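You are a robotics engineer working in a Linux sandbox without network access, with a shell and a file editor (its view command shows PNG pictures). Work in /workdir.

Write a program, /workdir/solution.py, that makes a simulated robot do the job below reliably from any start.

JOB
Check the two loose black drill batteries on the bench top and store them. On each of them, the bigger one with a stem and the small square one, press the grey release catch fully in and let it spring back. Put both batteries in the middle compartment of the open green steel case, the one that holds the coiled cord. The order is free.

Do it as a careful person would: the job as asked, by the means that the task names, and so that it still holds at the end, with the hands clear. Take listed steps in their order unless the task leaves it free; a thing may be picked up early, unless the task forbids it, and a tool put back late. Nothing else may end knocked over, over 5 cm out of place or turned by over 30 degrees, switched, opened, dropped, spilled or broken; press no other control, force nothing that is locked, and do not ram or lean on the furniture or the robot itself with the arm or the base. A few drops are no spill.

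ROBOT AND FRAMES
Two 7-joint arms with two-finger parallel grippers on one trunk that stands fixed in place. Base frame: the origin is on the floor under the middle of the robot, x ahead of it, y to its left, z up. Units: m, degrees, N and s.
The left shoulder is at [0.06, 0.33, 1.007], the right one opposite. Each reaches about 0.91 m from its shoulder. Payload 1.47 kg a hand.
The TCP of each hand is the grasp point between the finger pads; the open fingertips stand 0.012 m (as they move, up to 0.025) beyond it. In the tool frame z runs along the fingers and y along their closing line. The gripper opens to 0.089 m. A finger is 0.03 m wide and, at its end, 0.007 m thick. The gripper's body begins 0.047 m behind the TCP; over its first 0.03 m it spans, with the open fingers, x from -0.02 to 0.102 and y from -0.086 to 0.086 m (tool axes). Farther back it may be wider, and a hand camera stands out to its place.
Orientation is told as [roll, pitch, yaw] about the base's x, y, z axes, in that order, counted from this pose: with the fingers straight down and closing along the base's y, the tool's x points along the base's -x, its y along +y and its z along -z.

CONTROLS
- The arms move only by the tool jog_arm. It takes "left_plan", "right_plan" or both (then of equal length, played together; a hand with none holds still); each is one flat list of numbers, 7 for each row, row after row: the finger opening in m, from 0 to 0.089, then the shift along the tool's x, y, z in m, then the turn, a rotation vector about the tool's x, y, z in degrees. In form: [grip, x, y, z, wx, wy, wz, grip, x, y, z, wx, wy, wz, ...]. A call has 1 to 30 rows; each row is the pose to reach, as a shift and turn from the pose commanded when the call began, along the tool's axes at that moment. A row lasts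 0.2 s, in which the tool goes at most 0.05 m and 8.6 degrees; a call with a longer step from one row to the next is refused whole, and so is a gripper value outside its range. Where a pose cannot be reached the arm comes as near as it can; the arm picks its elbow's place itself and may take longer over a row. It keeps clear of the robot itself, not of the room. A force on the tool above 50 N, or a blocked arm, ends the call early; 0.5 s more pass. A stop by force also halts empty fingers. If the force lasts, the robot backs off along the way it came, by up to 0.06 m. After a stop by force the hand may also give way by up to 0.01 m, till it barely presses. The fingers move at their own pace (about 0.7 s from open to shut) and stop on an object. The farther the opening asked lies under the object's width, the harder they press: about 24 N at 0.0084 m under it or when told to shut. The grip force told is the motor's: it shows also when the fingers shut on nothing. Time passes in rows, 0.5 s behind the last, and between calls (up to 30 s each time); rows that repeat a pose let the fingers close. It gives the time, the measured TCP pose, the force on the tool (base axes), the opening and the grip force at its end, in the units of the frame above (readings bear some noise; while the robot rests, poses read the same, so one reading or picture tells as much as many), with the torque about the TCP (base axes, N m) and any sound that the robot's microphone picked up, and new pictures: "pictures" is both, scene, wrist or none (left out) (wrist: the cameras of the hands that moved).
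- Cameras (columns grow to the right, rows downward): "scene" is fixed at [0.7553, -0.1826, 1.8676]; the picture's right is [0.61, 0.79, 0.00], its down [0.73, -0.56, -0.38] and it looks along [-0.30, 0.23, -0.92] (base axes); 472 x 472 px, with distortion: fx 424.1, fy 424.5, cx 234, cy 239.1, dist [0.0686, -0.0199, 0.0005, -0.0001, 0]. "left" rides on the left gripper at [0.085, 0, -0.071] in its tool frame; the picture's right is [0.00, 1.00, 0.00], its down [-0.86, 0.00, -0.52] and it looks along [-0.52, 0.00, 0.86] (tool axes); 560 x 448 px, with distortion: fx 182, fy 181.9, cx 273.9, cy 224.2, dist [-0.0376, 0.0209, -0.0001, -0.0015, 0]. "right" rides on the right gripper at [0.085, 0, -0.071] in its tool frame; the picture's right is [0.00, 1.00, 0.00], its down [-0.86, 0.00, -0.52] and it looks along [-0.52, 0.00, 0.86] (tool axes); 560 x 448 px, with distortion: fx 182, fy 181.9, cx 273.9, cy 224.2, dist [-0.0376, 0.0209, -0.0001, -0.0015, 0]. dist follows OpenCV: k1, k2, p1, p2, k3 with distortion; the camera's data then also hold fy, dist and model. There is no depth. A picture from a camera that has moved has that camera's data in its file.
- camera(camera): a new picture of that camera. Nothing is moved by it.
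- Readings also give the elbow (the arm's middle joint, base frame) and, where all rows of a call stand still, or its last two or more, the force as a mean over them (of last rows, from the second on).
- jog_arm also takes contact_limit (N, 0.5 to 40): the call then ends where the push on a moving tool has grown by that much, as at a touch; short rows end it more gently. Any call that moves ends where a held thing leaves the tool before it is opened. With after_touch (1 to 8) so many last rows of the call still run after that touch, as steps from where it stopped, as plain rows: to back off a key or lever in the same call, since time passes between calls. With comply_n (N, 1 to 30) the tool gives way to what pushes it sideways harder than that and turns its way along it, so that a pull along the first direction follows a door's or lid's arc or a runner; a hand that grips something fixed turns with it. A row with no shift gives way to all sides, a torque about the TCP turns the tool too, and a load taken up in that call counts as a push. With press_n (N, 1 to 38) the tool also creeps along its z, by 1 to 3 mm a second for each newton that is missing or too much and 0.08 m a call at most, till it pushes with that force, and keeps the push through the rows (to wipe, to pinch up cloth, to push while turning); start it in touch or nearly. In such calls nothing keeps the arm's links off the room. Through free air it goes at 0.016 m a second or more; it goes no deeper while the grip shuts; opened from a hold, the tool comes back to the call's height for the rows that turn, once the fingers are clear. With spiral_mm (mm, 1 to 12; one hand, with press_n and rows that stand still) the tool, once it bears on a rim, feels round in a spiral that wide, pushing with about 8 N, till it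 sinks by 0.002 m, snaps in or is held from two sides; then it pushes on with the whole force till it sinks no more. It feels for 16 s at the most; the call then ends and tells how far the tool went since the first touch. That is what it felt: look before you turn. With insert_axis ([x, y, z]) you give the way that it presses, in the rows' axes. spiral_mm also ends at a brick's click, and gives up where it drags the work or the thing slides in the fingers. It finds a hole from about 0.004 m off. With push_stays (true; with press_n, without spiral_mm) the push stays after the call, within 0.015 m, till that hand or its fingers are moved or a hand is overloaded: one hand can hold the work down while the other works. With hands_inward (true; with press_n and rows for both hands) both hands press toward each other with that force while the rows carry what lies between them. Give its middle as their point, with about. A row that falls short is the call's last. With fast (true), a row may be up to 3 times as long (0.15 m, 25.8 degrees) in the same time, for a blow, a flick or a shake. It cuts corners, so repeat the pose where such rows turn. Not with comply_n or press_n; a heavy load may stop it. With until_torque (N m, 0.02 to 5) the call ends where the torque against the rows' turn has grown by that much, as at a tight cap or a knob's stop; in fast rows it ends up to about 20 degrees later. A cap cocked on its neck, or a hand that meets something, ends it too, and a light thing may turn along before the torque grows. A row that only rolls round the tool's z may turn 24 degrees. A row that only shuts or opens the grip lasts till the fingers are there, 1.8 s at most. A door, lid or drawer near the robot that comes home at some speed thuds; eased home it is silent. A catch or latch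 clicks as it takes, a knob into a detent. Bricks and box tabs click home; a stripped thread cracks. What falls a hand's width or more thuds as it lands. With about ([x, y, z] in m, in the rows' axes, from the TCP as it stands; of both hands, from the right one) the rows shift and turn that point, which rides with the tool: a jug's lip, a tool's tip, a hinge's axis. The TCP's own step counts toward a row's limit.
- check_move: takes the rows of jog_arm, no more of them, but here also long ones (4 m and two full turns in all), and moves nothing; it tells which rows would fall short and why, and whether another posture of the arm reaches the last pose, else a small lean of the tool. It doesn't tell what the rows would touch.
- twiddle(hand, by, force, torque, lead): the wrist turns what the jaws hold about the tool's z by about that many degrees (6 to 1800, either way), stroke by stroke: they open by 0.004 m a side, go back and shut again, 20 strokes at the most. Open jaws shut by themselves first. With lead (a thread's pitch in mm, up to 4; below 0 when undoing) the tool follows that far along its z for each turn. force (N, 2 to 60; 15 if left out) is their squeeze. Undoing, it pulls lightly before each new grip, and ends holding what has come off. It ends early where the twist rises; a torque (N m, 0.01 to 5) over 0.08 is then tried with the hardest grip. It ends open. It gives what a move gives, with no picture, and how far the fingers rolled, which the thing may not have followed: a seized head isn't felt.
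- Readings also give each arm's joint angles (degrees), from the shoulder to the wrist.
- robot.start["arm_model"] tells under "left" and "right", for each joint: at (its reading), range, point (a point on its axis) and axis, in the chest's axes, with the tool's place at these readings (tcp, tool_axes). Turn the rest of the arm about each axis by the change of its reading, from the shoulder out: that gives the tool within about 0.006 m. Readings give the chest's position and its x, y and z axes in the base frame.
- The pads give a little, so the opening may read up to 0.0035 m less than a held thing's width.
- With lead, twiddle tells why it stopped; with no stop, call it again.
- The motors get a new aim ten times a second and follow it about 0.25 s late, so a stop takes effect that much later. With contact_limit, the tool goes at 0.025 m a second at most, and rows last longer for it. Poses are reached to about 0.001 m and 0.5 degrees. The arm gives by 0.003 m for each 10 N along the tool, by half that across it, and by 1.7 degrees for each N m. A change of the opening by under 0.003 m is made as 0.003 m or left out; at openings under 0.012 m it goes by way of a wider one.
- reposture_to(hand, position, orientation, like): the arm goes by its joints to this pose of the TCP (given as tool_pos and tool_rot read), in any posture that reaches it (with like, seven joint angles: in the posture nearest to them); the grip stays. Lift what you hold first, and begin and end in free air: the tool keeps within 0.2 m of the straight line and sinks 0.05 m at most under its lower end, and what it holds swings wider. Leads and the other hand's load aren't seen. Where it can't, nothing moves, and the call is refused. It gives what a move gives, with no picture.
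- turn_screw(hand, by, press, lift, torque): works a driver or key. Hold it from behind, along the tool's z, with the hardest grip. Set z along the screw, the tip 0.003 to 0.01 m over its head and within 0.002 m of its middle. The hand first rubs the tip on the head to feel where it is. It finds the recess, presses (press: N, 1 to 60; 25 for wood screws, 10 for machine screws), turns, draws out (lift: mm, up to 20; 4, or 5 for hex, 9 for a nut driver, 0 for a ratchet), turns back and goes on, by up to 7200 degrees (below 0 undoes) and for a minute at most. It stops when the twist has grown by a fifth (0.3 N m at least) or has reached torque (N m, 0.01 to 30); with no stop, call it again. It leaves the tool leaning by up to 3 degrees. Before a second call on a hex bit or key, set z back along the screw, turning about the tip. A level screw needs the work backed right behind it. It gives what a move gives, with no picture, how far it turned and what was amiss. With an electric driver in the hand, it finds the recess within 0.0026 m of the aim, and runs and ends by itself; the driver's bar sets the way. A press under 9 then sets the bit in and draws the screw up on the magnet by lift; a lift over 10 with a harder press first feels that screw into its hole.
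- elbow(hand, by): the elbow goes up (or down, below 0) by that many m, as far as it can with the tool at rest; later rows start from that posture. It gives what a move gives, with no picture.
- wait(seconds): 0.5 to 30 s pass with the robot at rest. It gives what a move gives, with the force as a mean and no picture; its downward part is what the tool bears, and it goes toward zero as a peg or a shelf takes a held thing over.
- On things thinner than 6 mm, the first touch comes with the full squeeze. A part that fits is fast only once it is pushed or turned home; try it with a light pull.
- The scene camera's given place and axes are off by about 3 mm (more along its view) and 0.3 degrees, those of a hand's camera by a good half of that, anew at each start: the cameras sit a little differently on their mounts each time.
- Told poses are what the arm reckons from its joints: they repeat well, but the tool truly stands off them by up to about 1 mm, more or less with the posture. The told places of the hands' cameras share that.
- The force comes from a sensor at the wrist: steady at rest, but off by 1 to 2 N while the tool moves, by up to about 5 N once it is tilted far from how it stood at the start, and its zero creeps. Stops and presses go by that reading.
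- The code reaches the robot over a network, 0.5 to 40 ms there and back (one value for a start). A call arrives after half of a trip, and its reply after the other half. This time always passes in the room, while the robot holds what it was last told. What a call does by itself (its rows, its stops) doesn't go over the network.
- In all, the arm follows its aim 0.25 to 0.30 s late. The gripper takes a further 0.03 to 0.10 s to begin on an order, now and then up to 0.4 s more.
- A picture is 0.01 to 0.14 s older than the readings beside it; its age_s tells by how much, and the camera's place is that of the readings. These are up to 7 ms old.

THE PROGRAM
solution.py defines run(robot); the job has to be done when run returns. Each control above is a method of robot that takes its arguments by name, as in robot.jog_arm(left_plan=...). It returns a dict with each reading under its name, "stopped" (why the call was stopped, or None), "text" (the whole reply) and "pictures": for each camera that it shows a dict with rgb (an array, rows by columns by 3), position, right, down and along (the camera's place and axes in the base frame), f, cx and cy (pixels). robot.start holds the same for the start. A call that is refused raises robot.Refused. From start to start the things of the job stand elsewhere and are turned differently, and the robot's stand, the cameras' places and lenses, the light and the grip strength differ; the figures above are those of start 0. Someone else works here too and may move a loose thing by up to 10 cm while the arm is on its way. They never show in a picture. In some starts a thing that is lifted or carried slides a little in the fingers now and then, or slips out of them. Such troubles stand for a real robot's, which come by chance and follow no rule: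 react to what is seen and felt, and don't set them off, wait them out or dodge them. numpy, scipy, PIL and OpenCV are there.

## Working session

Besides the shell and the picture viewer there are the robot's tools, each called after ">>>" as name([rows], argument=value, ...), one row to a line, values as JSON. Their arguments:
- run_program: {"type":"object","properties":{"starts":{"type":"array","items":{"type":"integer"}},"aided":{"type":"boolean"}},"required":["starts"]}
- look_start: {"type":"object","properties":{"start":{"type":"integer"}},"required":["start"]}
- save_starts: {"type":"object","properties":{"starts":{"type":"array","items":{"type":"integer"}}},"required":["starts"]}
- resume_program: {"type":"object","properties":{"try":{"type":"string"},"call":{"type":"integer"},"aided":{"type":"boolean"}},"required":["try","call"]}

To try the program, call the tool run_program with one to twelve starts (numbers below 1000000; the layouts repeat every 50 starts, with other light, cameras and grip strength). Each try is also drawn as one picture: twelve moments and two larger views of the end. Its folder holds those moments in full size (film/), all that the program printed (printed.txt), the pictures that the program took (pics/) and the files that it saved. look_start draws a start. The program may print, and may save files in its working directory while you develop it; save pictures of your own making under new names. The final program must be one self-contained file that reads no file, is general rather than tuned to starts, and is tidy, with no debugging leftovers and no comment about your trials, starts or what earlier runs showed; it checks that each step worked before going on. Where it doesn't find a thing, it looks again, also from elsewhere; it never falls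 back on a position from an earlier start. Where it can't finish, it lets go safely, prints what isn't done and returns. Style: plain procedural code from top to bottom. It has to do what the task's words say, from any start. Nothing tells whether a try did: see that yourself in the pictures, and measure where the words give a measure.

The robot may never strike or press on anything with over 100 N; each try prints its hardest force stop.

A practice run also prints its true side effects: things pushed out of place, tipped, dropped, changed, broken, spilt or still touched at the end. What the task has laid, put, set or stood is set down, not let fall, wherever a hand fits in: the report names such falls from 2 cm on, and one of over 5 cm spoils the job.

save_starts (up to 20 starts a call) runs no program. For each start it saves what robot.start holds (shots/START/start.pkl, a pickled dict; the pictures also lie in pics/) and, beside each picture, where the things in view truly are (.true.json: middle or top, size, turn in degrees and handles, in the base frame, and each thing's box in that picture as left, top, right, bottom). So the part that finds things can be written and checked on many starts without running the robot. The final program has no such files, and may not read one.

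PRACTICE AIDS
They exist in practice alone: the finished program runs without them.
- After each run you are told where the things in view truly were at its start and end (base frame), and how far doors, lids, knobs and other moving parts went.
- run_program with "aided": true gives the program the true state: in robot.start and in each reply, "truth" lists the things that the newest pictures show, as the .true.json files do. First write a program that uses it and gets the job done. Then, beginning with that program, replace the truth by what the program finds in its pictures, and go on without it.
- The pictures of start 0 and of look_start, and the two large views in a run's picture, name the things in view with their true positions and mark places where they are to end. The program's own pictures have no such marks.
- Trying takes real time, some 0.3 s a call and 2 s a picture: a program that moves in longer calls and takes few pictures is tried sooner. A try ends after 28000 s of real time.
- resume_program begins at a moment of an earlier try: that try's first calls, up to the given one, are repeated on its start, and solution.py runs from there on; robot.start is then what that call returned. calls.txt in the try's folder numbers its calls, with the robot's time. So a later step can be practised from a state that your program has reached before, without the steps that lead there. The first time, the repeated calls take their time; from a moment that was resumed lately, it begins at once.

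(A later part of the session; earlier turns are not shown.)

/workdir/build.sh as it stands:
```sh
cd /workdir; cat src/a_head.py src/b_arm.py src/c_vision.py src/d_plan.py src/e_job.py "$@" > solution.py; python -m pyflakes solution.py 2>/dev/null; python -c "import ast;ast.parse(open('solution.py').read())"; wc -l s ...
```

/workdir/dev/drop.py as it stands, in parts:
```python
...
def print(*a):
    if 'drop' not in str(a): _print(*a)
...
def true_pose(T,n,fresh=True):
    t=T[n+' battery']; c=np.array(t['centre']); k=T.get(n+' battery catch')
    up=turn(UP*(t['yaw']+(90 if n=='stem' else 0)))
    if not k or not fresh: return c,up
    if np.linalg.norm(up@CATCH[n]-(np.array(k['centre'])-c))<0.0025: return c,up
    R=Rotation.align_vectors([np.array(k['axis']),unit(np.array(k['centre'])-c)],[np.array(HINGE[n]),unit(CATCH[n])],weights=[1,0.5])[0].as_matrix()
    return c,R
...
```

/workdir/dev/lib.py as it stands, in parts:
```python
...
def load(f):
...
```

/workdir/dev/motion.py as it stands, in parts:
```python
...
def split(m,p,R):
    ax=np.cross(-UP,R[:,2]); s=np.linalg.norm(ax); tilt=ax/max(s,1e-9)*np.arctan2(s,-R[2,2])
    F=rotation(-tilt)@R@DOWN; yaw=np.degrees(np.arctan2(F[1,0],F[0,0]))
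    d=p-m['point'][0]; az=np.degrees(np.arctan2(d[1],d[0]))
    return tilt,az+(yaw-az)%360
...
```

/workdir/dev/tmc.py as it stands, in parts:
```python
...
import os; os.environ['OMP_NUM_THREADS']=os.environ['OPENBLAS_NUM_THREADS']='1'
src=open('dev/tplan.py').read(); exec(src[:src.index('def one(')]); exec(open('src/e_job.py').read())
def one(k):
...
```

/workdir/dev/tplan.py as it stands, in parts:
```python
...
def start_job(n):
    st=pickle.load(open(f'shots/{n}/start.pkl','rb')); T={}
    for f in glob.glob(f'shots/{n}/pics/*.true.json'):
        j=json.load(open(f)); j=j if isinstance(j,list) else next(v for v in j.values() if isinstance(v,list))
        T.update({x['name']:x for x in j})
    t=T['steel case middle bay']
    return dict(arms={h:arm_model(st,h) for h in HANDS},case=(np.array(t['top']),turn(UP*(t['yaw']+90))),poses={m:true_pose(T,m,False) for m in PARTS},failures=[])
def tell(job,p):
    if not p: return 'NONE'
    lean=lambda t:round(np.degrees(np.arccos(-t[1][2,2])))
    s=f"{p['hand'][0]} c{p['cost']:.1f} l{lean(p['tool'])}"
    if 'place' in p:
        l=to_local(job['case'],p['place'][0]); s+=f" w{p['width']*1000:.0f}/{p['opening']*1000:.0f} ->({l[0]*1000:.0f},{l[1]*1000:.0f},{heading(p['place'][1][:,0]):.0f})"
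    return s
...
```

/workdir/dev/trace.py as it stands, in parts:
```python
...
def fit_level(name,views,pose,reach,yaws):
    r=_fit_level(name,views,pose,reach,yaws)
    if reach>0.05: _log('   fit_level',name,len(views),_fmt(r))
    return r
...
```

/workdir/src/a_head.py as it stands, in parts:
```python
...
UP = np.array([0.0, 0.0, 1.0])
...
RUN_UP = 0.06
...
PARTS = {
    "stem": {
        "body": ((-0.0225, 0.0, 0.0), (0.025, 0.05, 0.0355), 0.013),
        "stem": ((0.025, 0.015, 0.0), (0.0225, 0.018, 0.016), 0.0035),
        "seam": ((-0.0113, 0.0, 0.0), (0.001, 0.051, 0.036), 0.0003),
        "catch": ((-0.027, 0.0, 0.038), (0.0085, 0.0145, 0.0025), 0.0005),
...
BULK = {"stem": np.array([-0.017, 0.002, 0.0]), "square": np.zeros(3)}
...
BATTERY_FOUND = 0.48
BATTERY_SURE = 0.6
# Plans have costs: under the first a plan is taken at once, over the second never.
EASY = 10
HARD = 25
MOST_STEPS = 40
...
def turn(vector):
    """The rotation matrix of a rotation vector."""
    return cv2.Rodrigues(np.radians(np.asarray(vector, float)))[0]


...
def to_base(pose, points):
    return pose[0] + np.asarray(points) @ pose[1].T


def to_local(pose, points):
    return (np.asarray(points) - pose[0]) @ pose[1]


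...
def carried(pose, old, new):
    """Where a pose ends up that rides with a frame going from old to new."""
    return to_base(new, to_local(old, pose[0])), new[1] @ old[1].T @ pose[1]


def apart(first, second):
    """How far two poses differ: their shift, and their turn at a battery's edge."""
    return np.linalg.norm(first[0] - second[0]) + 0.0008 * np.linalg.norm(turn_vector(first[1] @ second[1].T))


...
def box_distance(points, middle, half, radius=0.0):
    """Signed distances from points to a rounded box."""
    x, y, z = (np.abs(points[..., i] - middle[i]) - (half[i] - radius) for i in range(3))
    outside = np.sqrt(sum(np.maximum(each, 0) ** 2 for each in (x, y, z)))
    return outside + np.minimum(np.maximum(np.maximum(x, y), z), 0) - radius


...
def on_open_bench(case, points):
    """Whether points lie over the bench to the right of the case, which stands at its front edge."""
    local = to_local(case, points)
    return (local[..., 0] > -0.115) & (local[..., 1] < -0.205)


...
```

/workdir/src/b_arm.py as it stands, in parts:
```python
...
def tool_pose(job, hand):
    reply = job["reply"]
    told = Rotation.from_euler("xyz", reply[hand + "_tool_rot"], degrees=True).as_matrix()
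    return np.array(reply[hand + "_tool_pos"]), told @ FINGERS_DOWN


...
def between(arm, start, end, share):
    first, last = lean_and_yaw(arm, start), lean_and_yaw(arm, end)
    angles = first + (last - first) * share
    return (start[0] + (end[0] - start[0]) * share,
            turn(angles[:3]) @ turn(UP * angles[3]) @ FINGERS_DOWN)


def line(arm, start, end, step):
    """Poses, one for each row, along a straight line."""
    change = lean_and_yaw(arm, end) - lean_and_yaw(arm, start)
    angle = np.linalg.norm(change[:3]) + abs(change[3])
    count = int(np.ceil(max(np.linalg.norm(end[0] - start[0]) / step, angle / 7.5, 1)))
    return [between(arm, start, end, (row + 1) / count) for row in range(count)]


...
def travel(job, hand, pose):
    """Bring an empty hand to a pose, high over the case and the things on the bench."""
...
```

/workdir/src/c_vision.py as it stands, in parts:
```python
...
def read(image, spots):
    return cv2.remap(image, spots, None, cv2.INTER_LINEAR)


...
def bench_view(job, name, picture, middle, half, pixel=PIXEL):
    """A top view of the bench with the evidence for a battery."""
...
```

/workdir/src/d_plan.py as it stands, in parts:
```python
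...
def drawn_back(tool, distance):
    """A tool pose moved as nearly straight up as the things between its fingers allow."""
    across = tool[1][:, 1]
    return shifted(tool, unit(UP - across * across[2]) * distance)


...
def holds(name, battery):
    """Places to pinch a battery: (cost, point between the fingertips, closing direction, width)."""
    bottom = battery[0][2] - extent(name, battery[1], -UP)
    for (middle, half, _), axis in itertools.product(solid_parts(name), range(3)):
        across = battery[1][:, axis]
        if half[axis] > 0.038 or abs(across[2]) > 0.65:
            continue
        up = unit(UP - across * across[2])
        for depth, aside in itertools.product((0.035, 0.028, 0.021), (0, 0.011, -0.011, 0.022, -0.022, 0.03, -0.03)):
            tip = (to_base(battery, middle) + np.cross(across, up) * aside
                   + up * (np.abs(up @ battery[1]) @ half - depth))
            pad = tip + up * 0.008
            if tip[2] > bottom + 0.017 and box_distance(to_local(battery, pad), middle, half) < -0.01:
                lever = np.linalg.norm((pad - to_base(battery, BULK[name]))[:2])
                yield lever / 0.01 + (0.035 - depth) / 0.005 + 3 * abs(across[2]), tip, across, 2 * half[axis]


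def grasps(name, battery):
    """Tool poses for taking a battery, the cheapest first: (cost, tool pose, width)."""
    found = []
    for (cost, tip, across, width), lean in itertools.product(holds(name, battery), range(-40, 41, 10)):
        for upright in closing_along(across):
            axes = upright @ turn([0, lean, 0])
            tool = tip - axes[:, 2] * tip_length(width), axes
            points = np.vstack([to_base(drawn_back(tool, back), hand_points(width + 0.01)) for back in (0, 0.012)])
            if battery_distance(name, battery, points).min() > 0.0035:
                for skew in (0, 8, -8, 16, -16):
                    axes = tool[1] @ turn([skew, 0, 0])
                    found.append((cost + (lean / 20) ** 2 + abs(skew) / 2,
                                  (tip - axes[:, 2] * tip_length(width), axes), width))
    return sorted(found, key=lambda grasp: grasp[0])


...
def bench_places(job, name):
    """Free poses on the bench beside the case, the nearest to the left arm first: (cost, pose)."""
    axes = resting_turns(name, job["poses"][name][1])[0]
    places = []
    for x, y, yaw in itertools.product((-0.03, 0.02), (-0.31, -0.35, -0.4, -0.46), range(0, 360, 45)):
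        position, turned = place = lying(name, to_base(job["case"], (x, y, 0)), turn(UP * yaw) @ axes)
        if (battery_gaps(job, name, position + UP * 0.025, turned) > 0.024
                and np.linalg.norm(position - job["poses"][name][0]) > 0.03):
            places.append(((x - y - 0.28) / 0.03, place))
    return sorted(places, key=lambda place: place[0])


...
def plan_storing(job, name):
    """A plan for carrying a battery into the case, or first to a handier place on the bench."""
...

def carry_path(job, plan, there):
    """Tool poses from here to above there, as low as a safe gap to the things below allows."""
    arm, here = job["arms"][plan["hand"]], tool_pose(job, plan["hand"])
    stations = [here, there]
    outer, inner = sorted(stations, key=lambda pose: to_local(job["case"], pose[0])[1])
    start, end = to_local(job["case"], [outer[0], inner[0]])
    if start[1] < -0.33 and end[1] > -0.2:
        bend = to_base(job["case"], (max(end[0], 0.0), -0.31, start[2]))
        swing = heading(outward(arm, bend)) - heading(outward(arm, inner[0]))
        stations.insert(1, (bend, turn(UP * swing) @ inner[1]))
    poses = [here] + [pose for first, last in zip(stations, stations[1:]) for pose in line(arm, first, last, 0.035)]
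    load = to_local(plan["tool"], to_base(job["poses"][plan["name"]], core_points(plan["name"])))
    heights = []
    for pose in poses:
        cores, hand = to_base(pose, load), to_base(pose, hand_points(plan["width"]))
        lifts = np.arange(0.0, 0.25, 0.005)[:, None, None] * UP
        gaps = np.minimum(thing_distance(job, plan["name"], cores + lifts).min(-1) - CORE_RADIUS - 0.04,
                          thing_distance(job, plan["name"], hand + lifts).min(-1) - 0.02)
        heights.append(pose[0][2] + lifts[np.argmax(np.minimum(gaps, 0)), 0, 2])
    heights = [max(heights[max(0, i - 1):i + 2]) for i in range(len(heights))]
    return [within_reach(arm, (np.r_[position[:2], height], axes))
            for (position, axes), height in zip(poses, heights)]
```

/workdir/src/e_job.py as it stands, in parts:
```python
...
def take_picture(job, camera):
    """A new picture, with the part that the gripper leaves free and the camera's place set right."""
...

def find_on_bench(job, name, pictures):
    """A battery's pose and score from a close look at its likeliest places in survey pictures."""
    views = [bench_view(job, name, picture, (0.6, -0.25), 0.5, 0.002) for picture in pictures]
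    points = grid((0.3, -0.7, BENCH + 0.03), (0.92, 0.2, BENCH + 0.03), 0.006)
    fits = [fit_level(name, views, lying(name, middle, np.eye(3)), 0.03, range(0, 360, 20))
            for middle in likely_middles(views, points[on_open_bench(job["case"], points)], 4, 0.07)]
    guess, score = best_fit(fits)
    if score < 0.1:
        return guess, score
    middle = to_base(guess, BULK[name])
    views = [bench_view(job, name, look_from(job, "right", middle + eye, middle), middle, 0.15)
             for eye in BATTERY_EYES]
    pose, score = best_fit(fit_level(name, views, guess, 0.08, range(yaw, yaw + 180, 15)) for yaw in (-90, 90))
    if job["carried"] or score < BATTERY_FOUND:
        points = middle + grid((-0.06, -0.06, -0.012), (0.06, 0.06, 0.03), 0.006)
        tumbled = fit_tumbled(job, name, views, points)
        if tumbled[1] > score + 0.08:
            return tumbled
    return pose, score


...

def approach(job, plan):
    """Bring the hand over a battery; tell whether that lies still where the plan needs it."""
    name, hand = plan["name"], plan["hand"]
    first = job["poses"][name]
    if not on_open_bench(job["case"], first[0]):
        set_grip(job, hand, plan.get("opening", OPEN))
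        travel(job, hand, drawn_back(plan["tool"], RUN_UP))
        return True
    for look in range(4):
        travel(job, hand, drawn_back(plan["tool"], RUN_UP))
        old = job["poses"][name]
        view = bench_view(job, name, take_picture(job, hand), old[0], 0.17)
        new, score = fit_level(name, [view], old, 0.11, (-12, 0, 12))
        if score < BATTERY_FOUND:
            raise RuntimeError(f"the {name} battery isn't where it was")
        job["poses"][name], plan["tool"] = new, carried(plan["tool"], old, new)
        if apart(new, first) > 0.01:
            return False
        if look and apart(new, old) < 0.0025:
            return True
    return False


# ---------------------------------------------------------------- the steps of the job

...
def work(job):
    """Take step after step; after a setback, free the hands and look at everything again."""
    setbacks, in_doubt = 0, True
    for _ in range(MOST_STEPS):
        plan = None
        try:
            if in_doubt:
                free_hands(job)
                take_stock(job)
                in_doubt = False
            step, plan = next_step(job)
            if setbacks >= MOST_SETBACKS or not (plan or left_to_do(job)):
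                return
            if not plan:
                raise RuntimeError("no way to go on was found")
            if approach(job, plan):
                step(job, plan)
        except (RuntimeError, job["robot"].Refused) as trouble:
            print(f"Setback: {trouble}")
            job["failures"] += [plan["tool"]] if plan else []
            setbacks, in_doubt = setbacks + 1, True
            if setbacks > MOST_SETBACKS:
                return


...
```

View /tmp/v.png

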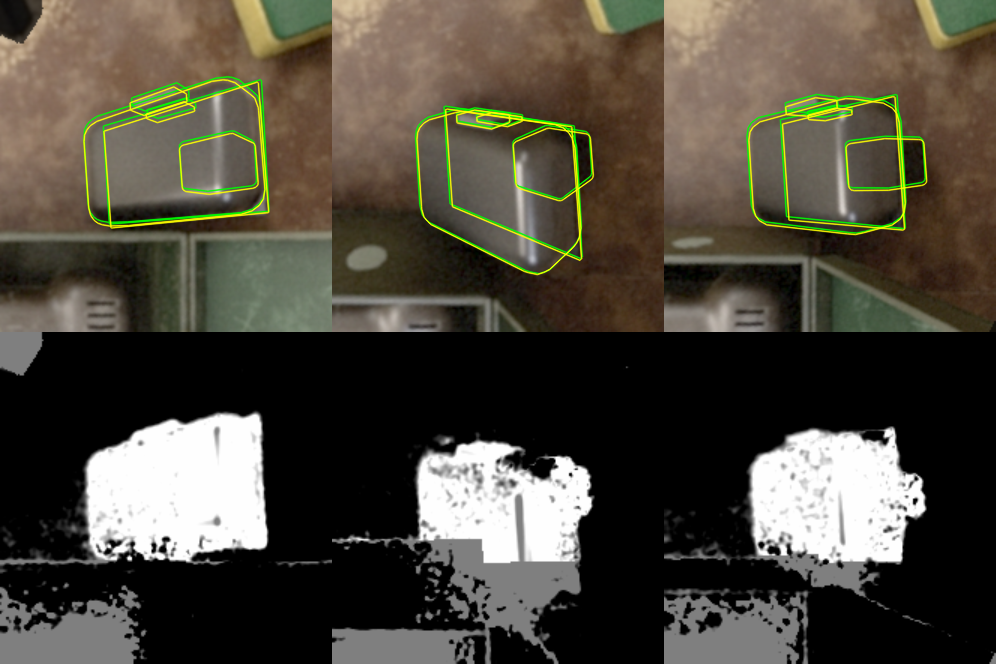

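```bash
cd /workdir && python3 - <<'E'
def sub(f,a,b):
    s=open(f).read(); assert s.count(a)==1,(f,a,s.count(a)); open(f,'w').write(s.replace(a,b))
s=open('src/d_plan.py').read()
a=s.index('def carry_path('); b=s.index('    load = to_local(plan["tool"]')
s=s[:a]+'''def carry_route(job, arm, here, there):
    """Tool poses from here to there that cross the case's wall far from the bench's edge."""
    start, end = to_local(job["case"], [here[0], there[0]])[:, 1]
    spots = [here[0], there[0]]
    if min(start, end) < -0.205 < max(start, end):
        sides = sorted((max(min(start, end), -0.3), -0.14), reverse=bool(start > end))
        spots[1:1] = to_base(job["case"], [(0.05, side, 0.05) for side in sides])
    covered = np.cumsum(np.r_[0, np.linalg.norm(np.diff(spots, axis=0), axis=1)])
    stations = [(spot, between(arm, here, there, share)[1])
                for spot, share in zip(spots, covered / max(covered[-1], 1e-9))]
    return [here] + [pose for first, last in zip(stations, stations[1:])
                     for pose in line(arm, first, last, 0.035)]


def carry_path(job, plan, there):
    """Tool poses from here to above there, as low as a safe gap to the things below allows."""
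    arm = job["arms"][plan["hand"]]
    poses = carry_route(job, arm, tool_pose(job, plan["hand"]), there)
'''+s[b:]
open('src/d_plan.py','w').write(s)
sub('src/d_plan.py','''        for depth, aside in itertools.product((0.035, 0.028, 0.021), (0, 0.011, -0.011, 0.022, -0.022, 0.03, -0.03)):
            tip = (to_base(battery, middle) + np.cross(across, up) * aside
                   + up * (np.abs(up @ battery[1]) @ half - depth))
            pad = tip + up * 0.008
            if tip[2] > bottom + 0.017 and box_distance(to_local(battery, pad), middle, half) < -0.01:
                lever = np.linalg.norm((pad - to_base(battery, BULK[name]))[:2])
                yield lever / 0.01 + (0.035 - depth) / 0.005 + 3 * abs(across[2]), tip, across, 2 * half[axis]''','''        for (depth, cost), aside in itertools.product(GRIP_DEPTHS, GRIP_ASIDES):
            tip = (to_base(battery, middle) + np.cross(across, up) * aside
                   + up * (np.abs(up @ battery[1]) @ half - depth))
            pad = tip + up * min(depth - 0.011, 0.008)
            if tip[2] > bottom + 0.017 and box_distance(to_local(battery, pad), middle, half) < -0.01:
                lever = np.linalg.norm((pad - to_base(battery, BULK[name]))[:2])
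                yield cost + lever / 0.01 + 3 * abs(across[2]), tip, across, 2 * half[axis]''')
sub('src/d_plan.py','for skew in (0, 8, -8, 16, -16):','for skew in range(-24, 25, 8):')
sub('src/d_plan.py','abs(across[2]) > 0.65','abs(across[2]) > 0.75')
sub('src/d_plan.py','product((-0.03, 0.02), (-0.31','product((0.0, 0.04), (-0.31')
sub('src/d_plan.py','(x - y - 0.28) / 0.03','(x - y - 0.31) / 0.03')
sub('src/a_head.py','HARD = 25','HARD = 32')
sub('src/a_head.py','# Plans have costs:','''# How far the fingertips may reach below a battery's top (each with a cost), and beside its middle.
GRIP_DEPTHS = ((0.035, 0.0), (0.028, 1.4), (0.021, 2.8), (0.015, 8.0))
GRIP_ASIDES = (0.0, 0.011, -0.011, 0.022, -0.022, 0.03, -0.03)
# Plans have costs:''')
s=open('src/e_job.py').read()
a=s.index('def approach('); b=s.index('# ---------------------------------------------------------------- the steps')
s=s[:a]+'''def approach(job, plan):
    """Bring the hand over a battery; on the bench, aim anew till two pictures in a row agree."""
    name, hand = plan["name"], plan["hand"]
    first = job["poses"][name]
    if not on_open_bench(job["case"], first[0]):
        travel(job, hand, drawn_back(plan["tool"], RUN_UP))
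        return
    for look in range(5):
        travel(job, hand, drawn_back(plan["tool"], RUN_UP))
        old = job["poses"][name]
        view = bench_view(job, name, take_picture(job, hand), old[0], 0.17)
        new, score = fit_level(name, [view], old, 0.11, (-12, 0, 12))
        if score < BATTERY_FOUND or apart(new, first) > 0.018:
            break
        job["poses"][name], plan["tool"] = new, carried(plan["tool"], old, new)
        if look and apart(new, old) < 0.0025:
            return
    raise RuntimeError(f"the {name} battery isn't where it was")


'''+s[b:]
open('src/e_job.py','w').write(s)
sub('src/e_job.py','''            if approach(job, plan):
                step(job, plan)''','''            approach(job, plan)
            step(job, plan)''')
E
cat dev/tfall.py | head -30; sed -n 1,12p dev/tbfall.py
```

```text
import os; os.environ['OMP_NUM_THREADS']=os.environ['OPENBLAS_NUM_THREADS']='1'
exec(open('dev/lib.py').read()); cv2.setNumThreads(0)
import multiprocessing as mp
S=pickle.load(open('dev/fallen.pkl','rb'))
SYM={'stem':[np.eye(3),np.diag([1,-1,-1.])],'square':[np.eye(3),np.diag([1,-1,-1.]),np.diag([-1,1,-1.]),np.diag([-1,-1,1.])]}
def err(n,p,q):
    m=np.array(PARTS[n]['body'][0]); d=(to_base(q,m)-to_base(p,m))*1000
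    a=[np.linalg.norm(turn_vector(q[1]@f@p[1].T)) for f in SYM[n]]
    return d.round(0),round(min(a)),int(np.argmin(a))
def one(s):
    job=dict(case=s['case'],poses={}); out=[s['run'][4:]]; ims=[]
    for e in s['es']+s['refs']: e['pic']['case']=e['case']
    for n in PARTS:
        p=s['poses'][n]; inside=to_local(s['case'],p[0])[1]>-0.21
        t=time.time()
        views=[case_view(job,n,e['pic'],r['pic']) for e,r in zip(s['es'],s['refs'])]
        P=to_base(job['case'],grid((-0.08,-0.2,0.025),(0.15,0.15,0.12),0.006))
        P=P[thing_distance(job,n,P)>0.015]
        q,sc=fit_tumbled(job,n,views,P)
        if not inside: out+=[n,f'absent {sc:.2f}']; continue
        e=err(n,p,q)
        out+=[n,*e,f'{sc:.2f}',f'{time.time()-t:.0f}s']
        job['poses'][n]=q
        if np.abs(e[0]).max()>6 or e[1]>8:
            f=resting_score(job,n,views,0.8); tp=improved(f,p[0][None],p[1][None],(0.001,0.001,0.002,2,2,2),7); out+=[f'**true {rated(f,*tp)[0]:.2f}']
            for v in views: ims.append(label(draw(draw(rgb_of(v),n,v,p,(0,255,0)),n,v,q)[50:390,40:340],s['run']+n))
    return out,ims
if __name__=='__main__':
    if len(sys.argv)>1: exec(sys.argv[1])
    ims=[]
__name__='x'
exec(open('dev/tfall.py').read())
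for f in sorted(glob.glob('runs/008_*/log.pkl')):
    L=load(f)
    for i,e in enumerate(L):
        if not(e['tag'].startswith('bench') and e['tag'].endswith(' 0')): continue
        es=L[i:i+3]; n=e['tag'].split()[1]; p=es[-1]['poses'][n]; out=[f[9:-8],n,p[1][2].round(2),round(p[0][2]-extent(n,p[1],-UP),3)]
        for m in PARTS:
            job=dict(case=e['case'],poses={other(m):es[-1]['poses'][other(m)]} if m==n=='square' else {})
            if m!=n and n=='stem': continue
            views=[bench_view(job,m,x['pic'],p[0],0.13) for x in es]
            P=p[0]*[1,1,0]+grid((-0.05,-0.05,0.872),(0.05,0.05,0.905),0.006)
```

```bash
cd /workdir && cat > dev/tfp.py <<'E'
# plans for fallen poses (true), in several stands of the robot
import os; os.environ['OMP_NUM_THREADS']=os.environ['OPENBLAS_NUM_THREADS']='1'
src=open('dev/tplan.py').read(); exec(src[:src.index('def one(')]); exec(open('src/e_job.py').read())
def local(case,p): return to_local(case,p[0]),case[1].T@p[1]
P=[]
for s in pickle.load(open('dev/fallen.pkl','rb')):
    for n in PARTS: P.append((n,local(s['case'],s['poses'][n])))
for f in sorted(glob.glob('runs/0[1-9][3-9]_*/log.pkl')):
    for e in pickle.load(open(f,'rb')):
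        T=e.get('truth',{})
        if 'steel case middle bay' in T and 'find_on_bench' in e['by']:
            t=T['steel case middle bay']; case=(np.array(t['top']),turn(UP*(t['yaw']+90)))
            P+=[(n,local(case,true_pose(T,n))) for n in PARTS if n+' battery catch' in T]
U=[]
for n,p in P:
    if p[0][1]>-0.28 and p[0][2]>0 and not any(m==n and apart(p,q)<0.012 for m,q in U): U.append((n,p))
def one(u):
    n,p=u; out=[n,p[0].round(3).tolist(),p[1][2].round(1).tolist()]; t=time.time()
    for k in (15,0):
        job=start_job(k); job.update(pressed=set(PARTS),put=set())
        job['poses']={n:(to_base(job['case'],p[0]),job['case'][1]@p[1])}
        q=plan_storing(job,n); out+=['|',tell(job,q).split(' ->')[0]]
        if q: cost=q['cost']
        else: cost=99
        out.append(cost)
    return out+[f'{time.time()-t:.0f}s']
if __name__=='__main__':
    pickle.dump(U,open('dev/fallen_poses.pkl','wb')); print(len(U))
    for o in mp.Pool(2).imap(one,U):
        if max(o[5],o[8])>8: print(*o[:5],*o[6:8],o[9],flush=True)
E
time python3 dev/tfp.py; python3 dev/tmc.py 0 105
```

```text
29
square [-0.069, -0.157, 0.04] [-1.0, -0.0, -0.0] | r c12.6 l16 w56/67 | l c12.6 l16 w56/67 9s
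square [-0.053, -0.155, 0.028] [-0.0, -1.0, -0.0] | r c8.8 l8 w46/68 | l c8.8 l8 w46/68 3s
stem [0.201, -0.251, 0.032] [-0.7, 0.7, 0.0] | r c17.1 l25 w71/89 | r c21.0 l45 w71/89 3s
stem [0.002, -0.029, 0.044] [-0.7, 0.5, 0.6] | l c15.9 l44 w50/72 | l c15.9 l44 w50/72 4s
55 sq [-0.04, -0.25] | sq sq r c0.0 l0 | po st r c0.5 l5 | ca st r c8.3 l21 w50/72 ->(-38,-13,90) | ca sq l c14.5 l19 w56/78 ->(28,36,180) 4s
56 st [0.24, -0.35] | sq sq r c0.0 l0 | po st r c2.5 l25 | ca st r c17.8 l24 w50/72 ->(-38,-13,90) | ca sq l c1.7 l0 w56/78 ->(28,36,90) 8s
105 tried
real	0m17.055s
user	0m30.428s
sys	0m0.544s
```

```bash
cd /workdir && sed -i 's/^SEED=0/SEED=1/' dev/drop.py && sh build.sh dev/trace.py dev/drop.py
```

```text
1549 solution.py
```

>>> run_program(starts=[23,24,25,26], aided=true)

```text
start 23: the program ran to its end; ended at 485 s after 263 calls; force stops 0; side effects: none; picture: runs/014_start23/film.png
truly, at the start (base frame, m): stem battery catch middle [0.73, -0.16, 0.921], turned to -0.0 degrees (shut 0.0, open 7.0); stem battery middle [0.757, -0.16, 0.886], turned -90.0 degrees; steel case middle bay top [0.617, 0.205, 0.854], turned -90.0 degrees; square battery catch middle [0.576, -0.245, 0.891], turned to -0.0 degrees (shut 0.0, open 7.0); square battery middle [0.586, -0.207, 0.873], turned 76.0 degrees; steel drill case latch middle [0.504, 0.05, 0.902], turned to 172.0 degrees (shut 0.0, open 172.0); steel case handle middle [0.479, 0.197, 0.897], turned to 28.2 degrees (shut 0.0, open 85.0); steel drill case latch middle [0.504, 0.35, 0.902], turned to 172.0 degrees (shut 0.0, open 172.0); box charger cord middle [0.615, 0.225, 0.871]; steel drill case middle [0.656, 0.2, 0.896], turned -90.0 degrees; box charger plug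 middle [0.696, 0.155, 0.871], turned -174.0 degrees; box charger middle [0.638, 0.342, 0.903], turned -90.0 degrees
truly, at the end (base frame, m): stem battery catch middle [0.625, 0.17, 0.91], turned to -0.0 degrees (shut 0.0, open 7.0); stem battery middle [0.59, 0.197, 0.916], turned 96.0 degrees; steel case middle bay top [0.617, 0.205, 0.854], turned -90.0 degrees; square battery catch middle [0.683, 0.18, 0.942], turned to -0.0 degrees (shut 0.0, open 7.0); square battery middle [0.678, 0.197, 0.903], turned 104.0 degrees; steel drill case latch middle [0.504, 0.35, 0.902], turned to 172.0 degrees (shut 0.0, open 172.0)
truly, parts that move: stem battery catch turns from 0 (shut) to 7 (open) degrees: -0 at the start, -0 to 7 on the way, -0 at the end; square battery catch turns from 0 (shut) to 7 (open) degrees: -0 at the start, -0 to 7 on the way, -0 at the end; steel drill case latch turns from 0 (shut) to 172 (open) degrees: 172 at the start, 172 to 172 on the way, 172 at the end; steel case handle turns from 0 (shut) to 85 (open) degrees: 28.2 at the start, 28.2 to 28.6 on the way, 28.6 at the end; steel drill case latch turns from 0 (shut) to 172 (open) degrees: 172 at the start, 172 to 172 on the way, 172 at the end; steel drill case latch turns from 0 (shut) to 172 (open) degrees: 172 at the start, 172 to 172 on the way, 172 at the end; old cordless drill chuck turns from 0 (shut) to 360 (open) degrees: 0.4 at the start, 0.3 to 0.4 on the way, 0.3 at the end; old cordless drill trigger slides from 0 (shut) to 8 (open) mm: -0 at the start, -0 to -0 on the way, -0 at the end
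Setback: the fingers didn't get round the square battery
Setback: the fingers didn't get round the square battery
Both catches are pressed and both batteries are stored.

start 24: the program ran to its end; ended at 557 s after 323 calls; force stops 0; side effects: none; picture: runs/014_start24/film.png
truly, at the start (base frame, m): stem battery catch middle [0.68, -0.11, 0.921], turned to -0.0 degrees (shut 0.0, open 7.0); stem battery middle [0.707, -0.11, 0.886], turned -90.0 degrees; steel case middle bay top [0.567, 0.255, 0.854], turned -90.0 degrees; square battery catch middle [0.537, -0.214, 0.891], turned to -0.0 degrees (shut 0.0, open 7.0); square battery middle [0.538, -0.253, 0.873], turned -89.0 degrees; steel drill case latch middle [0.454, 0.1, 0.902], turned to 172.0 degrees (shut 0.0, open 172.0); steel case handle middle [0.429, 0.247, 0.897], turned to 28.2 degrees (shut 0.0, open 85.0)
truly, at the end (base frame, m): stem battery middle [0.527, 0.238, 0.9], turned 179.0 degrees; steel case middle bay top [0.567, 0.255, 0.854], turned -90.0 degrees; square battery catch middle [0.652, 0.28, 0.903], turned to -0.0 degrees (shut 0.0, open 7.0); square battery middle [0.612, 0.277, 0.886], turned -178.0 degrees; steel drill case latch middle [0.454, 0.4, 0.902], turned to 172.0 degrees (shut 0.0, open 172.0); steel case handle middle [0.429, 0.247, 0.897], turned to 28.6 degrees (shut 0.0, open 85.0); box charger middle [0.588, 0.392, 0.903], turned -90.0 degrees
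truly, parts that move: stem battery catch turns from 0 (shut) to 7 (open) degrees: -0 at the start, -0 to 7 on the way, -0 at the end; square battery catch turns from 0 (shut) to 7 (open) degrees: -0 at the start, -0 to 7 on the way, -0 at the end; steel drill case latch turns from 0 (shut) to 172 (open) degrees: 172 at the start, 172 to 172 on the way, 172 at the end; steel case handle turns from 0 (shut) to 85 (open) degrees: 28.2 at the start, 28.2 to 28.6 on the way, 28.6 at the end; steel drill case latch turns from 0 (shut) to 172 (open) degrees: 172 at the start, 172 to 172 on the way, 172 at the end; steel drill case latch turns from 0 (shut) to 172 (open) degrees: 172 at the start, 172 to 172 on the way, 172 at the end; old cordless drill chuck turns from 0 (shut) to 360 (open) degrees: 0.4 at the start, 0.4 to 0.8 on the way, 0.8 at the end; old cordless drill trigger slides from 0 (shut) to 8 (open) mm: -0 at the start, -0 to -0 on the way, -0 at the end
Both catches are pressed and both batteries are stored.

start 25: the program ran to its end; ended at 594 s after 316 calls; force stops 0; side effects: none; picture: runs/014_start25/film.png
truly, at the start (base frame, m): stem battery catch middle [0.68, -0.11, 0.921], turned to -0.0 degrees (shut 0.0, open 7.0); stem battery middle [0.707, -0.11, 0.886], turned -90.0 degrees; steel case middle bay top [0.567, 0.255, 0.854], turned -90.0 degrees; square battery catch middle [0.569, -0.206, 0.891], turned to -0.0 degrees (shut 0.0, open 7.0); square battery middle [0.546, -0.237, 0.873], turned -127.0 degrees; steel drill case latch middle [0.454, 0.1, 0.902], turned to 172.0 degrees (shut 0.0, open 172.0); steel case handle middle [0.429, 0.247, 0.897], turned to 28.2 degrees (shut 0.0, open 85.0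); box charger cord middle [0.565, 0.275, 0.871]; old cordless drill trigger middle [0.663, 0.154, 0.883], slid to -0.0 (shut 0.0, open 0.008); steel drill case latch middle [0.454, 0.4, 0.902], turned to 172.0 degrees (shut 0.0, open 172.0); box charger plug middle [0.646, 0.205, 0.871], turned -174.0 degrees; old cordless drill middle [0.656, 0.155, 0.883], turned 90.0 degrees; steel drill case middle [0.606, 0.25, 0.896], turned -90.0 degrees
truly, at the end (base frame, m): stem battery catch middle [0.488, 0.203, 0.908], turned to -0.0 degrees (shut 0.0, open 7.0); stem battery middle [0.516, 0.237, 0.914], turned -114.0 degrees; steel case middle bay top [0.567, 0.255, 0.854], turned -90.0 degrees; square battery catch middle [0.597, 0.25, 0.872], turned to -0.0 degrees (shut 0.0, open 7.0); square battery middle [0.598, 0.291, 0.886], turned 91.0 degrees; steel drill case latch middle [0.454, 0.4, 0.902], turned to 172.0 degrees (shut 0.0, open 172.0); steel case handle middle [0.429, 0.247, 0.897], turned to 29.3 degrees (shut 0.0, open 85.0); box charger middle [0.588, 0.392, 0.903], turned -90.0 degrees
truly, parts that move: stem battery catch turns from 0 (shut) to 7 (open) degrees: -0 at the start, -0 to 7 on the way, -0 at the end; square battery catch turns from 0 (shut) to 7 (open) degrees: -0 at the start, -0 to 7 on the way, -0 at the end; steel drill case latch turns from 0 (shut) to 172 (open) degrees: 172 at the start, 172 to 172 on the way, 172 at the end; steel case handle turns from 0 (shut) to 85 (open) degrees: 28.2 at the start, 28.2 to 29.3 on the way, 29.3 at the end; old cordless drill trigger slides from 0 (shut) to 8 (open) mm: -0 at the start, -0 to -0 on the way, -0 at the end; steel drill case latch turns from 0 (shut) to 172 (open)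 degrees: 172 at the start, 172 to 172 on the way, 172 at the end; steel drill case latch turns from 0 (shut) to 172 (open) degrees: 172 at the start, 172 to 172 on the way, 172 at the end; old cordless drill chuck turns from 0 (shut) to 360 (open) degrees: 0.4 at the start, 0.3 to 0.4 on the way, 0.3 at the end
Setback: the fingers didn't get round the square battery
Both catches are pressed and both batteries are stored.

start 26: the program ran to its end; ended at 531 s after 300 calls; force stops 0; side effects: none; picture: runs/014_start26/film.png
truly, at the start (base frame, m): stem battery catch middle [0.63, -0.21, 0.921], turned to -0.0 degrees (shut 0.0, open 7.0); stem battery middle [0.657, -0.21, 0.886], turned -90.0 degrees; steel case middle bay top [0.517, 0.155, 0.854], turned -90.0 degrees; square battery catch middle [0.488, -0.389, 0.891], turned to -0.0 degrees (shut 0.0, open 7.0); square battery middle [0.449, -0.389, 0.873], turned 179.0 degrees; steel drill case latch middle [0.404, 0.0, 0.902], turned to 172.0 degrees (shut 0.0, open 172.0); steel case handle middle [0.379, 0.147, 0.897], turned to 28.2 degrees (shut 0.0, open 85.0); box charger cord middle [0.515, 0.175, 0.871]; old cordless drill trigger middle [0.613, 0.054, 0.883], slid to -0.0 (shut 0.0, open 0.008); box charger plug middle [0.596, 0.105, 0.871], turned -174.0 degrees; old cordless drill middle [0.606, 0.055, 0.883], turned 90.0 degrees; steel drill case middle [0.556, 0.15, 0.896], turned -90.0 degrees; steel drill case latch middle [0.404, 0.3, 0.902], turned to 172.0 degrees (shut 0.0, open 172.0); box charger middle [0.538, 0.292, 0.903], turned -90.0 degrees; old cordless drill chuck middle [0.658, 0.162, 0.882], turned to 0.4 degrees (shut 0.0, open 360.0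); steel drill case lid middle [0.784, 0.15, 1.06], turned to 121.0 degrees (shut 0.0, open 121.0)
truly, at the end (base frame, m): stem battery middle [0.496, 0.134, 0.895], turned 86.0 degrees; steel case middle bay top [0.517, 0.155, 0.854], turned -90.0 degrees; square battery catch middle [0.552, 0.232, 0.9], turned to -0.0 degrees (shut 0.0, open 7.0); square battery middle [0.549, 0.192, 0.885], turned -91.0 degrees; box charger middle [0.538, 0.292, 0.903], turned -90.0 degrees; moulded drill case middle [0.571, 0.664, 0.877], turned -90.0 degrees; compact drill trigger middle [0.627, 0.472, 0.905], slid to -0.0 (shut 0.0, open 0.008)
truly, parts that move: stem battery catch turns from 0 (shut) to 7 (open) degrees: -0 at the start, -0 to 7 on the way, -0 at the end; square battery catch turns from 0 (shut) to 7 (open) degrees: -0 at the start, -0 to 7 on the way, -0 at the end; steel drill case latch turns from 0 (shut) to 172 (open) degrees: 172 at the start, 172 to 172 on the way, 172 at the end; steel case handle turns from 0 (shut) to 85 (open) degrees: 28.2 at the start, 28.2 to 29 on the way, 29 at the end; old cordless drill trigger slides from 0 (shut) to 8 (open) mm: -0 at the start, -0 to -0 on the way, -0 at the end; steel drill case latch turns from 0 (shut) to 172 (open) degrees: 172 at the start, 172 to 172 on the way, 172 at the end; old cordless drill chuck turns from 0 (shut) to 360 (open) degrees: 0.4 at the start, 0.4 to 0.4 on the way, 0.4 at the end; steel drill case lid turns from 0 (shut) to 121 (open) degrees: 121 at the start, 121 to 121 on the way, 121 at the end
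Setback: the square battery isn't where it was
Both catches are pressed and both batteries are stored.
```

```bash
cd /workdir && sh build.sh && wc -l solution.py && cat src/a_head.py
```

```text
1442 solution.py
1442 solution.py
"""Press the release catch of two drill batteries and store both in the steel case.

A pose is a pair (position, axes) in the base frame, with the axes as columns.
Lengths are in m, angles in degrees, forces in N.
"""
import functools
import itertools

import cv2
import numpy as np
from scipy.spatial.transform import Rotation

UP = np.array([0.0, 0.0, 1.0])
FINGERS_DOWN = np.diag([-1.0, 1.0, -1.0])
HAND_CAMERA = np.array([0.085, 0.0, -0.071])
HANDS = ("right", "left")
OPEN = 0.089
RUN_UP = 0.06
TRANSIT = 1.025
BENCH = 0.85
# A finger's thickness at several distances from its tip.
FINGER_PROFILE = ((0.0, 0.007), (0.012, 0.009), (0.025, 0.0105), (0.038, 0.011),
                  (0.047, 0.019), (0.06, 0.03), (0.072, 0.042))
CORNERS = np.array(list(itertools.product((-1.0, 1.0), repeat=3)))
CUBE_TURNS = Rotation.create_group("O").as_matrix().round()

# A battery is a set of rounded boxes (middle, half size, edge radius) in its own
# frame, whose z points up while it lies ready for the press.
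PARTS = {
    "stem": {
        "body": ((-0.0225, 0.0, 0.0), (0.025, 0.05, 0.0355), 0.013),
        "stem": ((0.025, 0.015, 0.0), (0.0225, 0.018, 0.016), 0.0035),
        "seam": ((-0.0113, 0.0, 0.0), (0.001, 0.051, 0.036), 0.0003),
        "catch": ((-0.027, 0.0, 0.038), (0.0085, 0.0145, 0.0025), 0.0005),
        "tongue": ((-0.0115, 0.0, 0.0345), (0.0075, 0.0128, 0.0015), 0.0003),
    },
    "square": {
        "body": ((0.0, 0.0, 0.0), (0.04, 0.028, 0.023), 0.009),
        "catch": ((-0.039, 0.0, 0.018), (0.006, 0.012, 0.006), 0.0005),
        "tongue": ((-0.0395, 0.0, -0.001), (0.001, 0.0105, 0.013), 0.0003),
    },
}
# The middle of each battery's bulk, and the radius of the balls that fill it.
BULK = {"stem": np.array([-0.017, 0.002, 0.0]), "square": np.zeros(3)}
CORE_RADIUS = 0.011

# The case's frame has its origin on the floor of the middle compartment, x toward
# the lid. Its solid parts are boxes (low corner, high corner).
CASE_FLOOR = 0.854
CASE_RIM = 0.089
CASE_BOXES = [
    ((-0.103, -0.205, 0.0), (-0.098, 0.195, CASE_RIM)),  # front wall
    ((0.177, -0.205, 0.0), (0.182, 0.195, CASE_RIM)),  # back wall
    ((-0.103, -0.205, 0.0), (0.182, -0.2, CASE_RIM)),  # right wall
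    ((-0.103, 0.19, 0.0), (0.182, 0.6, CASE_RIM)),  # left wall and the case beside it
    ((-0.056, -0.09, 0.0), (0.09, -0.086, 0.064)),  # right divider
    ((-0.03, 0.086, 0.0), (0.106, 0.09, 0.05)),  # left divider
    ((0.101, -0.065, 0.0), (0.106, 0.09, 0.06)),  # back divider
    ((-0.064, 0.094, 0.0), (0.104, 0.185, 0.082)),  # charger
    ((0.008, -0.182, 0.0), (0.031, -0.098, 0.057)),  # drill's foot
    ((0.03, -0.168, 0.0), (0.11, -0.114, 0.053)),  # drill's grip
    ((0.085, -0.115, 0.0), (0.11, -0.093, 0.04)),  # drill's trigger
    ((0.11, -0.19, 0.0), (0.172, 0.025, 0.057)),  # drill's motor and chuck
    ((0.056, -0.068, 0.0), (0.095, -0.032, 0.034)),  # plug
]
LID_HINGE = np.array([0.182, -0.005, CASE_RIM])
LID_LEAN = 31.0
LID_SIZE = (0.287, 0.4)
BAY_HALF = np.array([0.098, 0.086])
# Where each battery lies best in the middle compartment: off the plug's end of the cord.
HOMES = {"stem": (-0.038, -0.0125), "square": (0.028, 0.036)}

# The least scores at which the case and a battery count as found in pictures.
CASE_FOUND = 0.4
BATTERY_FOUND = 0.48
BATTERY_SURE = 0.6
# How far the fingertips may reach below a battery's top (each with a cost), and beside its middle.
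GRIP_DEPTHS = ((0.035, 0.0), (0.028, 1.4), (0.021, 2.8), (0.015, 8.0))
GRIP_ASIDES = (0.0, 0.011, -0.011, 0.022, -0.022, 0.03, -0.03)
# Plans have costs: under the first a plan is taken at once, over the second never.
EASY = 10
HARD = 32
MOST_STEPS = 40
MOST_SETBACKS = 10
# Where a hand's camera stands for a look at the bench, into the case (in its frame)
# and at a battery on the bench (from its middle).
SURVEY_EYES = {"right": [(0.45, -0.36, 1.32), (0.5, -0.18, 1.3), (0.52, -0.52, 1.3)],
               "left": [(0.45, 0.33, 1.32), (0.48, 0.15, 1.32), (0.55, 0.28, 1.3)]}
CASE_EYES = [(-0.02, 0.04, 0.28), (0.07, -0.09, 0.28), (-0.03, -0.18, 0.28), (-0.13, -0.06, 0.28)]
BATTERY_EYES = [(-0.08, 0.05, 0.25), (-0.02, -0.09, 0.24), (0.01, 0.0, 0.23)]


# ---------------------------------------------------------------- geometry

def turn(vector):
    """The rotation matrix of a rotation vector."""
    return cv2.Rodrigues(np.radians(np.asarray(vector, float)))[0]


def turn_vector(axes):
    return Rotation.from_matrix(axes).as_rotvec(degrees=True)


def heading(vector):
    return np.degrees(np.arctan2(vector[1], vector[0]))


def unit(vector):
    return vector / max(np.linalg.norm(vector), 1e-12)


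def shortest_turn(source, target):
    """The rotation vector that takes one direction to another."""
    axis = np.cross(source, target)
    return unit(axis) * np.degrees(np.arctan2(np.linalg.norm(axis), source @ target))


def to_base(pose, points):
    return pose[0] + np.asarray(points) @ pose[1].T


def to_local(pose, points):
    return (np.asarray(points) - pose[0]) @ pose[1]


def shifted(pose, shift):
    return pose[0] + shift, pose[1]


def carried(pose, old, new):
    """Where a pose ends up that rides with a frame going from old to new."""
    return to_base(new, to_local(old, pose[0])), new[1] @ old[1].T @ pose[1]


def apart(first, second):
    """How far two poses differ: their shift, and their turn at a battery's edge."""
    return np.linalg.norm(first[0] - second[0]) + 0.0008 * np.linalg.norm(turn_vector(first[1] @ second[1].T))


def grid(low, high, spacing):
    """The points of a lattice that fills a box, no more than this far apart."""
    steps = [np.linspace(first, last, 1 + int(np.ceil((last - first) / spacing - 1e-6)))
             for first, last in zip(low, high)]
    return np.stack(np.meshgrid(*steps), -1).reshape(-1, 3)


def box_distance(points, middle, half, radius=0.0):
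    """Signed distances from points to a rounded box."""
    x, y, z = (np.abs(points[..., i] - middle[i]) - (half[i] - radius) for i in range(3))
    outside = np.sqrt(sum(np.maximum(each, 0) ** 2 for each in (x, y, z)))
    return outside + np.minimum(np.maximum(np.maximum(x, y), z), 0) - radius


# ---------------------------------------------------------------- shapes

def other(name):
    return "stem" if name == "square" else "square"


def solid_parts(name):
    return [PARTS[name][part] for part in ("body", "stem") if part in PARTS[name]]


@functools.lru_cache
def core_points(name):
    """The middles of balls that together fill a battery."""
    return np.float32(np.vstack([
        middle + grid(CORE_RADIUS - np.array(half), np.array(half) - CORE_RADIUS, 0.018)
        for middle, half, _ in solid_parts(name)]))


def extent(name, axes, direction):
    """How far a battery with these axes reaches from its origin in a direction."""
    d = direction @ axes
    return max(d @ middle + np.abs(d) @ (np.array(half) - radius) + radius
               for middle, half, radius in PARTS[name].values())


def lying(name, spot, axes, floor=BENCH):
    """The pose of a battery that touches a level floor."""
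    return np.r_[spot[:2], floor + extent(name, axes, -UP)], axes


def battery_distance(name, pose, points):
    local = to_local(pose, points)
    return np.min([box_distance(local, *part) for part in PARTS[name].values()], axis=0)


def case_distance(case, points):
    local = to_local(case, points)
    distances = [box_distance(local, np.add(low, high) / 2, np.subtract(high, low) / 2)
                 for low, high in CASE_BOXES]
    on_lid = to_local((LID_HINGE, turn([0, LID_LEAN, 0])), local)
    distances.append(box_distance(on_lid, (0, 0, LID_SIZE[0] / 2),
                                  (0.012, LID_SIZE[1] / 2, LID_SIZE[0] / 2)))
    return np.min(distances, axis=0)


def thing_distance(job, name, points):
    """Distances from points to the bench, the case and the battery that isn't named."""
    distances = np.minimum(case_distance(job["case"], points), points[..., 2] - BENCH)
    pose = job["poses"].get(other(name))
    return np.minimum(distances, battery_distance(other(name), pose, points)) if pose else distances


def placed_cores(name, positions, axes):
    return positions[..., None, :] + core_points(name) @ axes.swapaxes(-1, -2)


def battery_gaps(job, name, positions, axes):
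    """For poses of a battery, its gap to other things; below 0 where it cuts into them."""
    return thing_distance(job, name, placed_cores(name, positions, axes)).min(-1) - CORE_RADIUS


def bay_margins(job, name, positions, axes):
    """For poses of a battery, how far it keeps inside the middle compartment's sides."""
    local = to_local(job["case"], placed_cores(name, positions, axes))
    return (BAY_HALF - np.abs(local[..., :2])).min((-1, -2)) - CORE_RADIUS


def in_bay(job, name):
    """Whether a battery was last seen lying in the middle compartment, down at its floor."""
    pose = job["poses"].get(name)
    return bool(pose and bay_margins(job, name, *pose) > -0.012
                and pose[0][2] - extent(name, pose[1], -UP) < CASE_FLOOR + 0.024)


def on_open_bench(case, points):
    """Whether points lie over the bench to the right of the case, which stands at its front edge."""
    local = to_local(case, points)
    return (local[..., 0] > -0.115) & (local[..., 1] < -0.205)


def tip_length(opening):
    """How far the fingertips stand beyond the TCP: they swing on links."""
    return np.sqrt(0.0547 ** 2 - (opening / 2 - 0.0095) ** 2) - 0.030


@functools.lru_cache
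def finger_points(opening):
    """Points in the two fingers by turns, up to their knuckles, in the tool frame."""
    return np.array([(x, side * (opening / 2 + out), tip_length(opening) - back)
                     for back, thickness in FINGER_PROFILE
                     for out in np.linspace(0, thickness, 2 + int(thickness / 0.008))
                     for x in np.linspace(-0.014, 0.014, 5) for side in (-1, 1)])


@functools.lru_cache
def hand_points(opening):
    """Points in the fingers, the gripper's body, its camera and the wrist, in the tool frame."""
    return np.vstack([finger_points(opening),
                      grid((-0.02, -0.04, -0.047), (0.02, 0.04, -0.047), 0.01),
                      grid((0.06, -0.025, -0.05), (0.102, 0.025, -0.05), 0.01),
                      grid((0.102, -0.025, -0.1), (0.102, 0.025, -0.075), 0.025),
                      grid((-0.06, -0.06, -0.28), (0.06, 0.06, -0.1), 0.06)])
```

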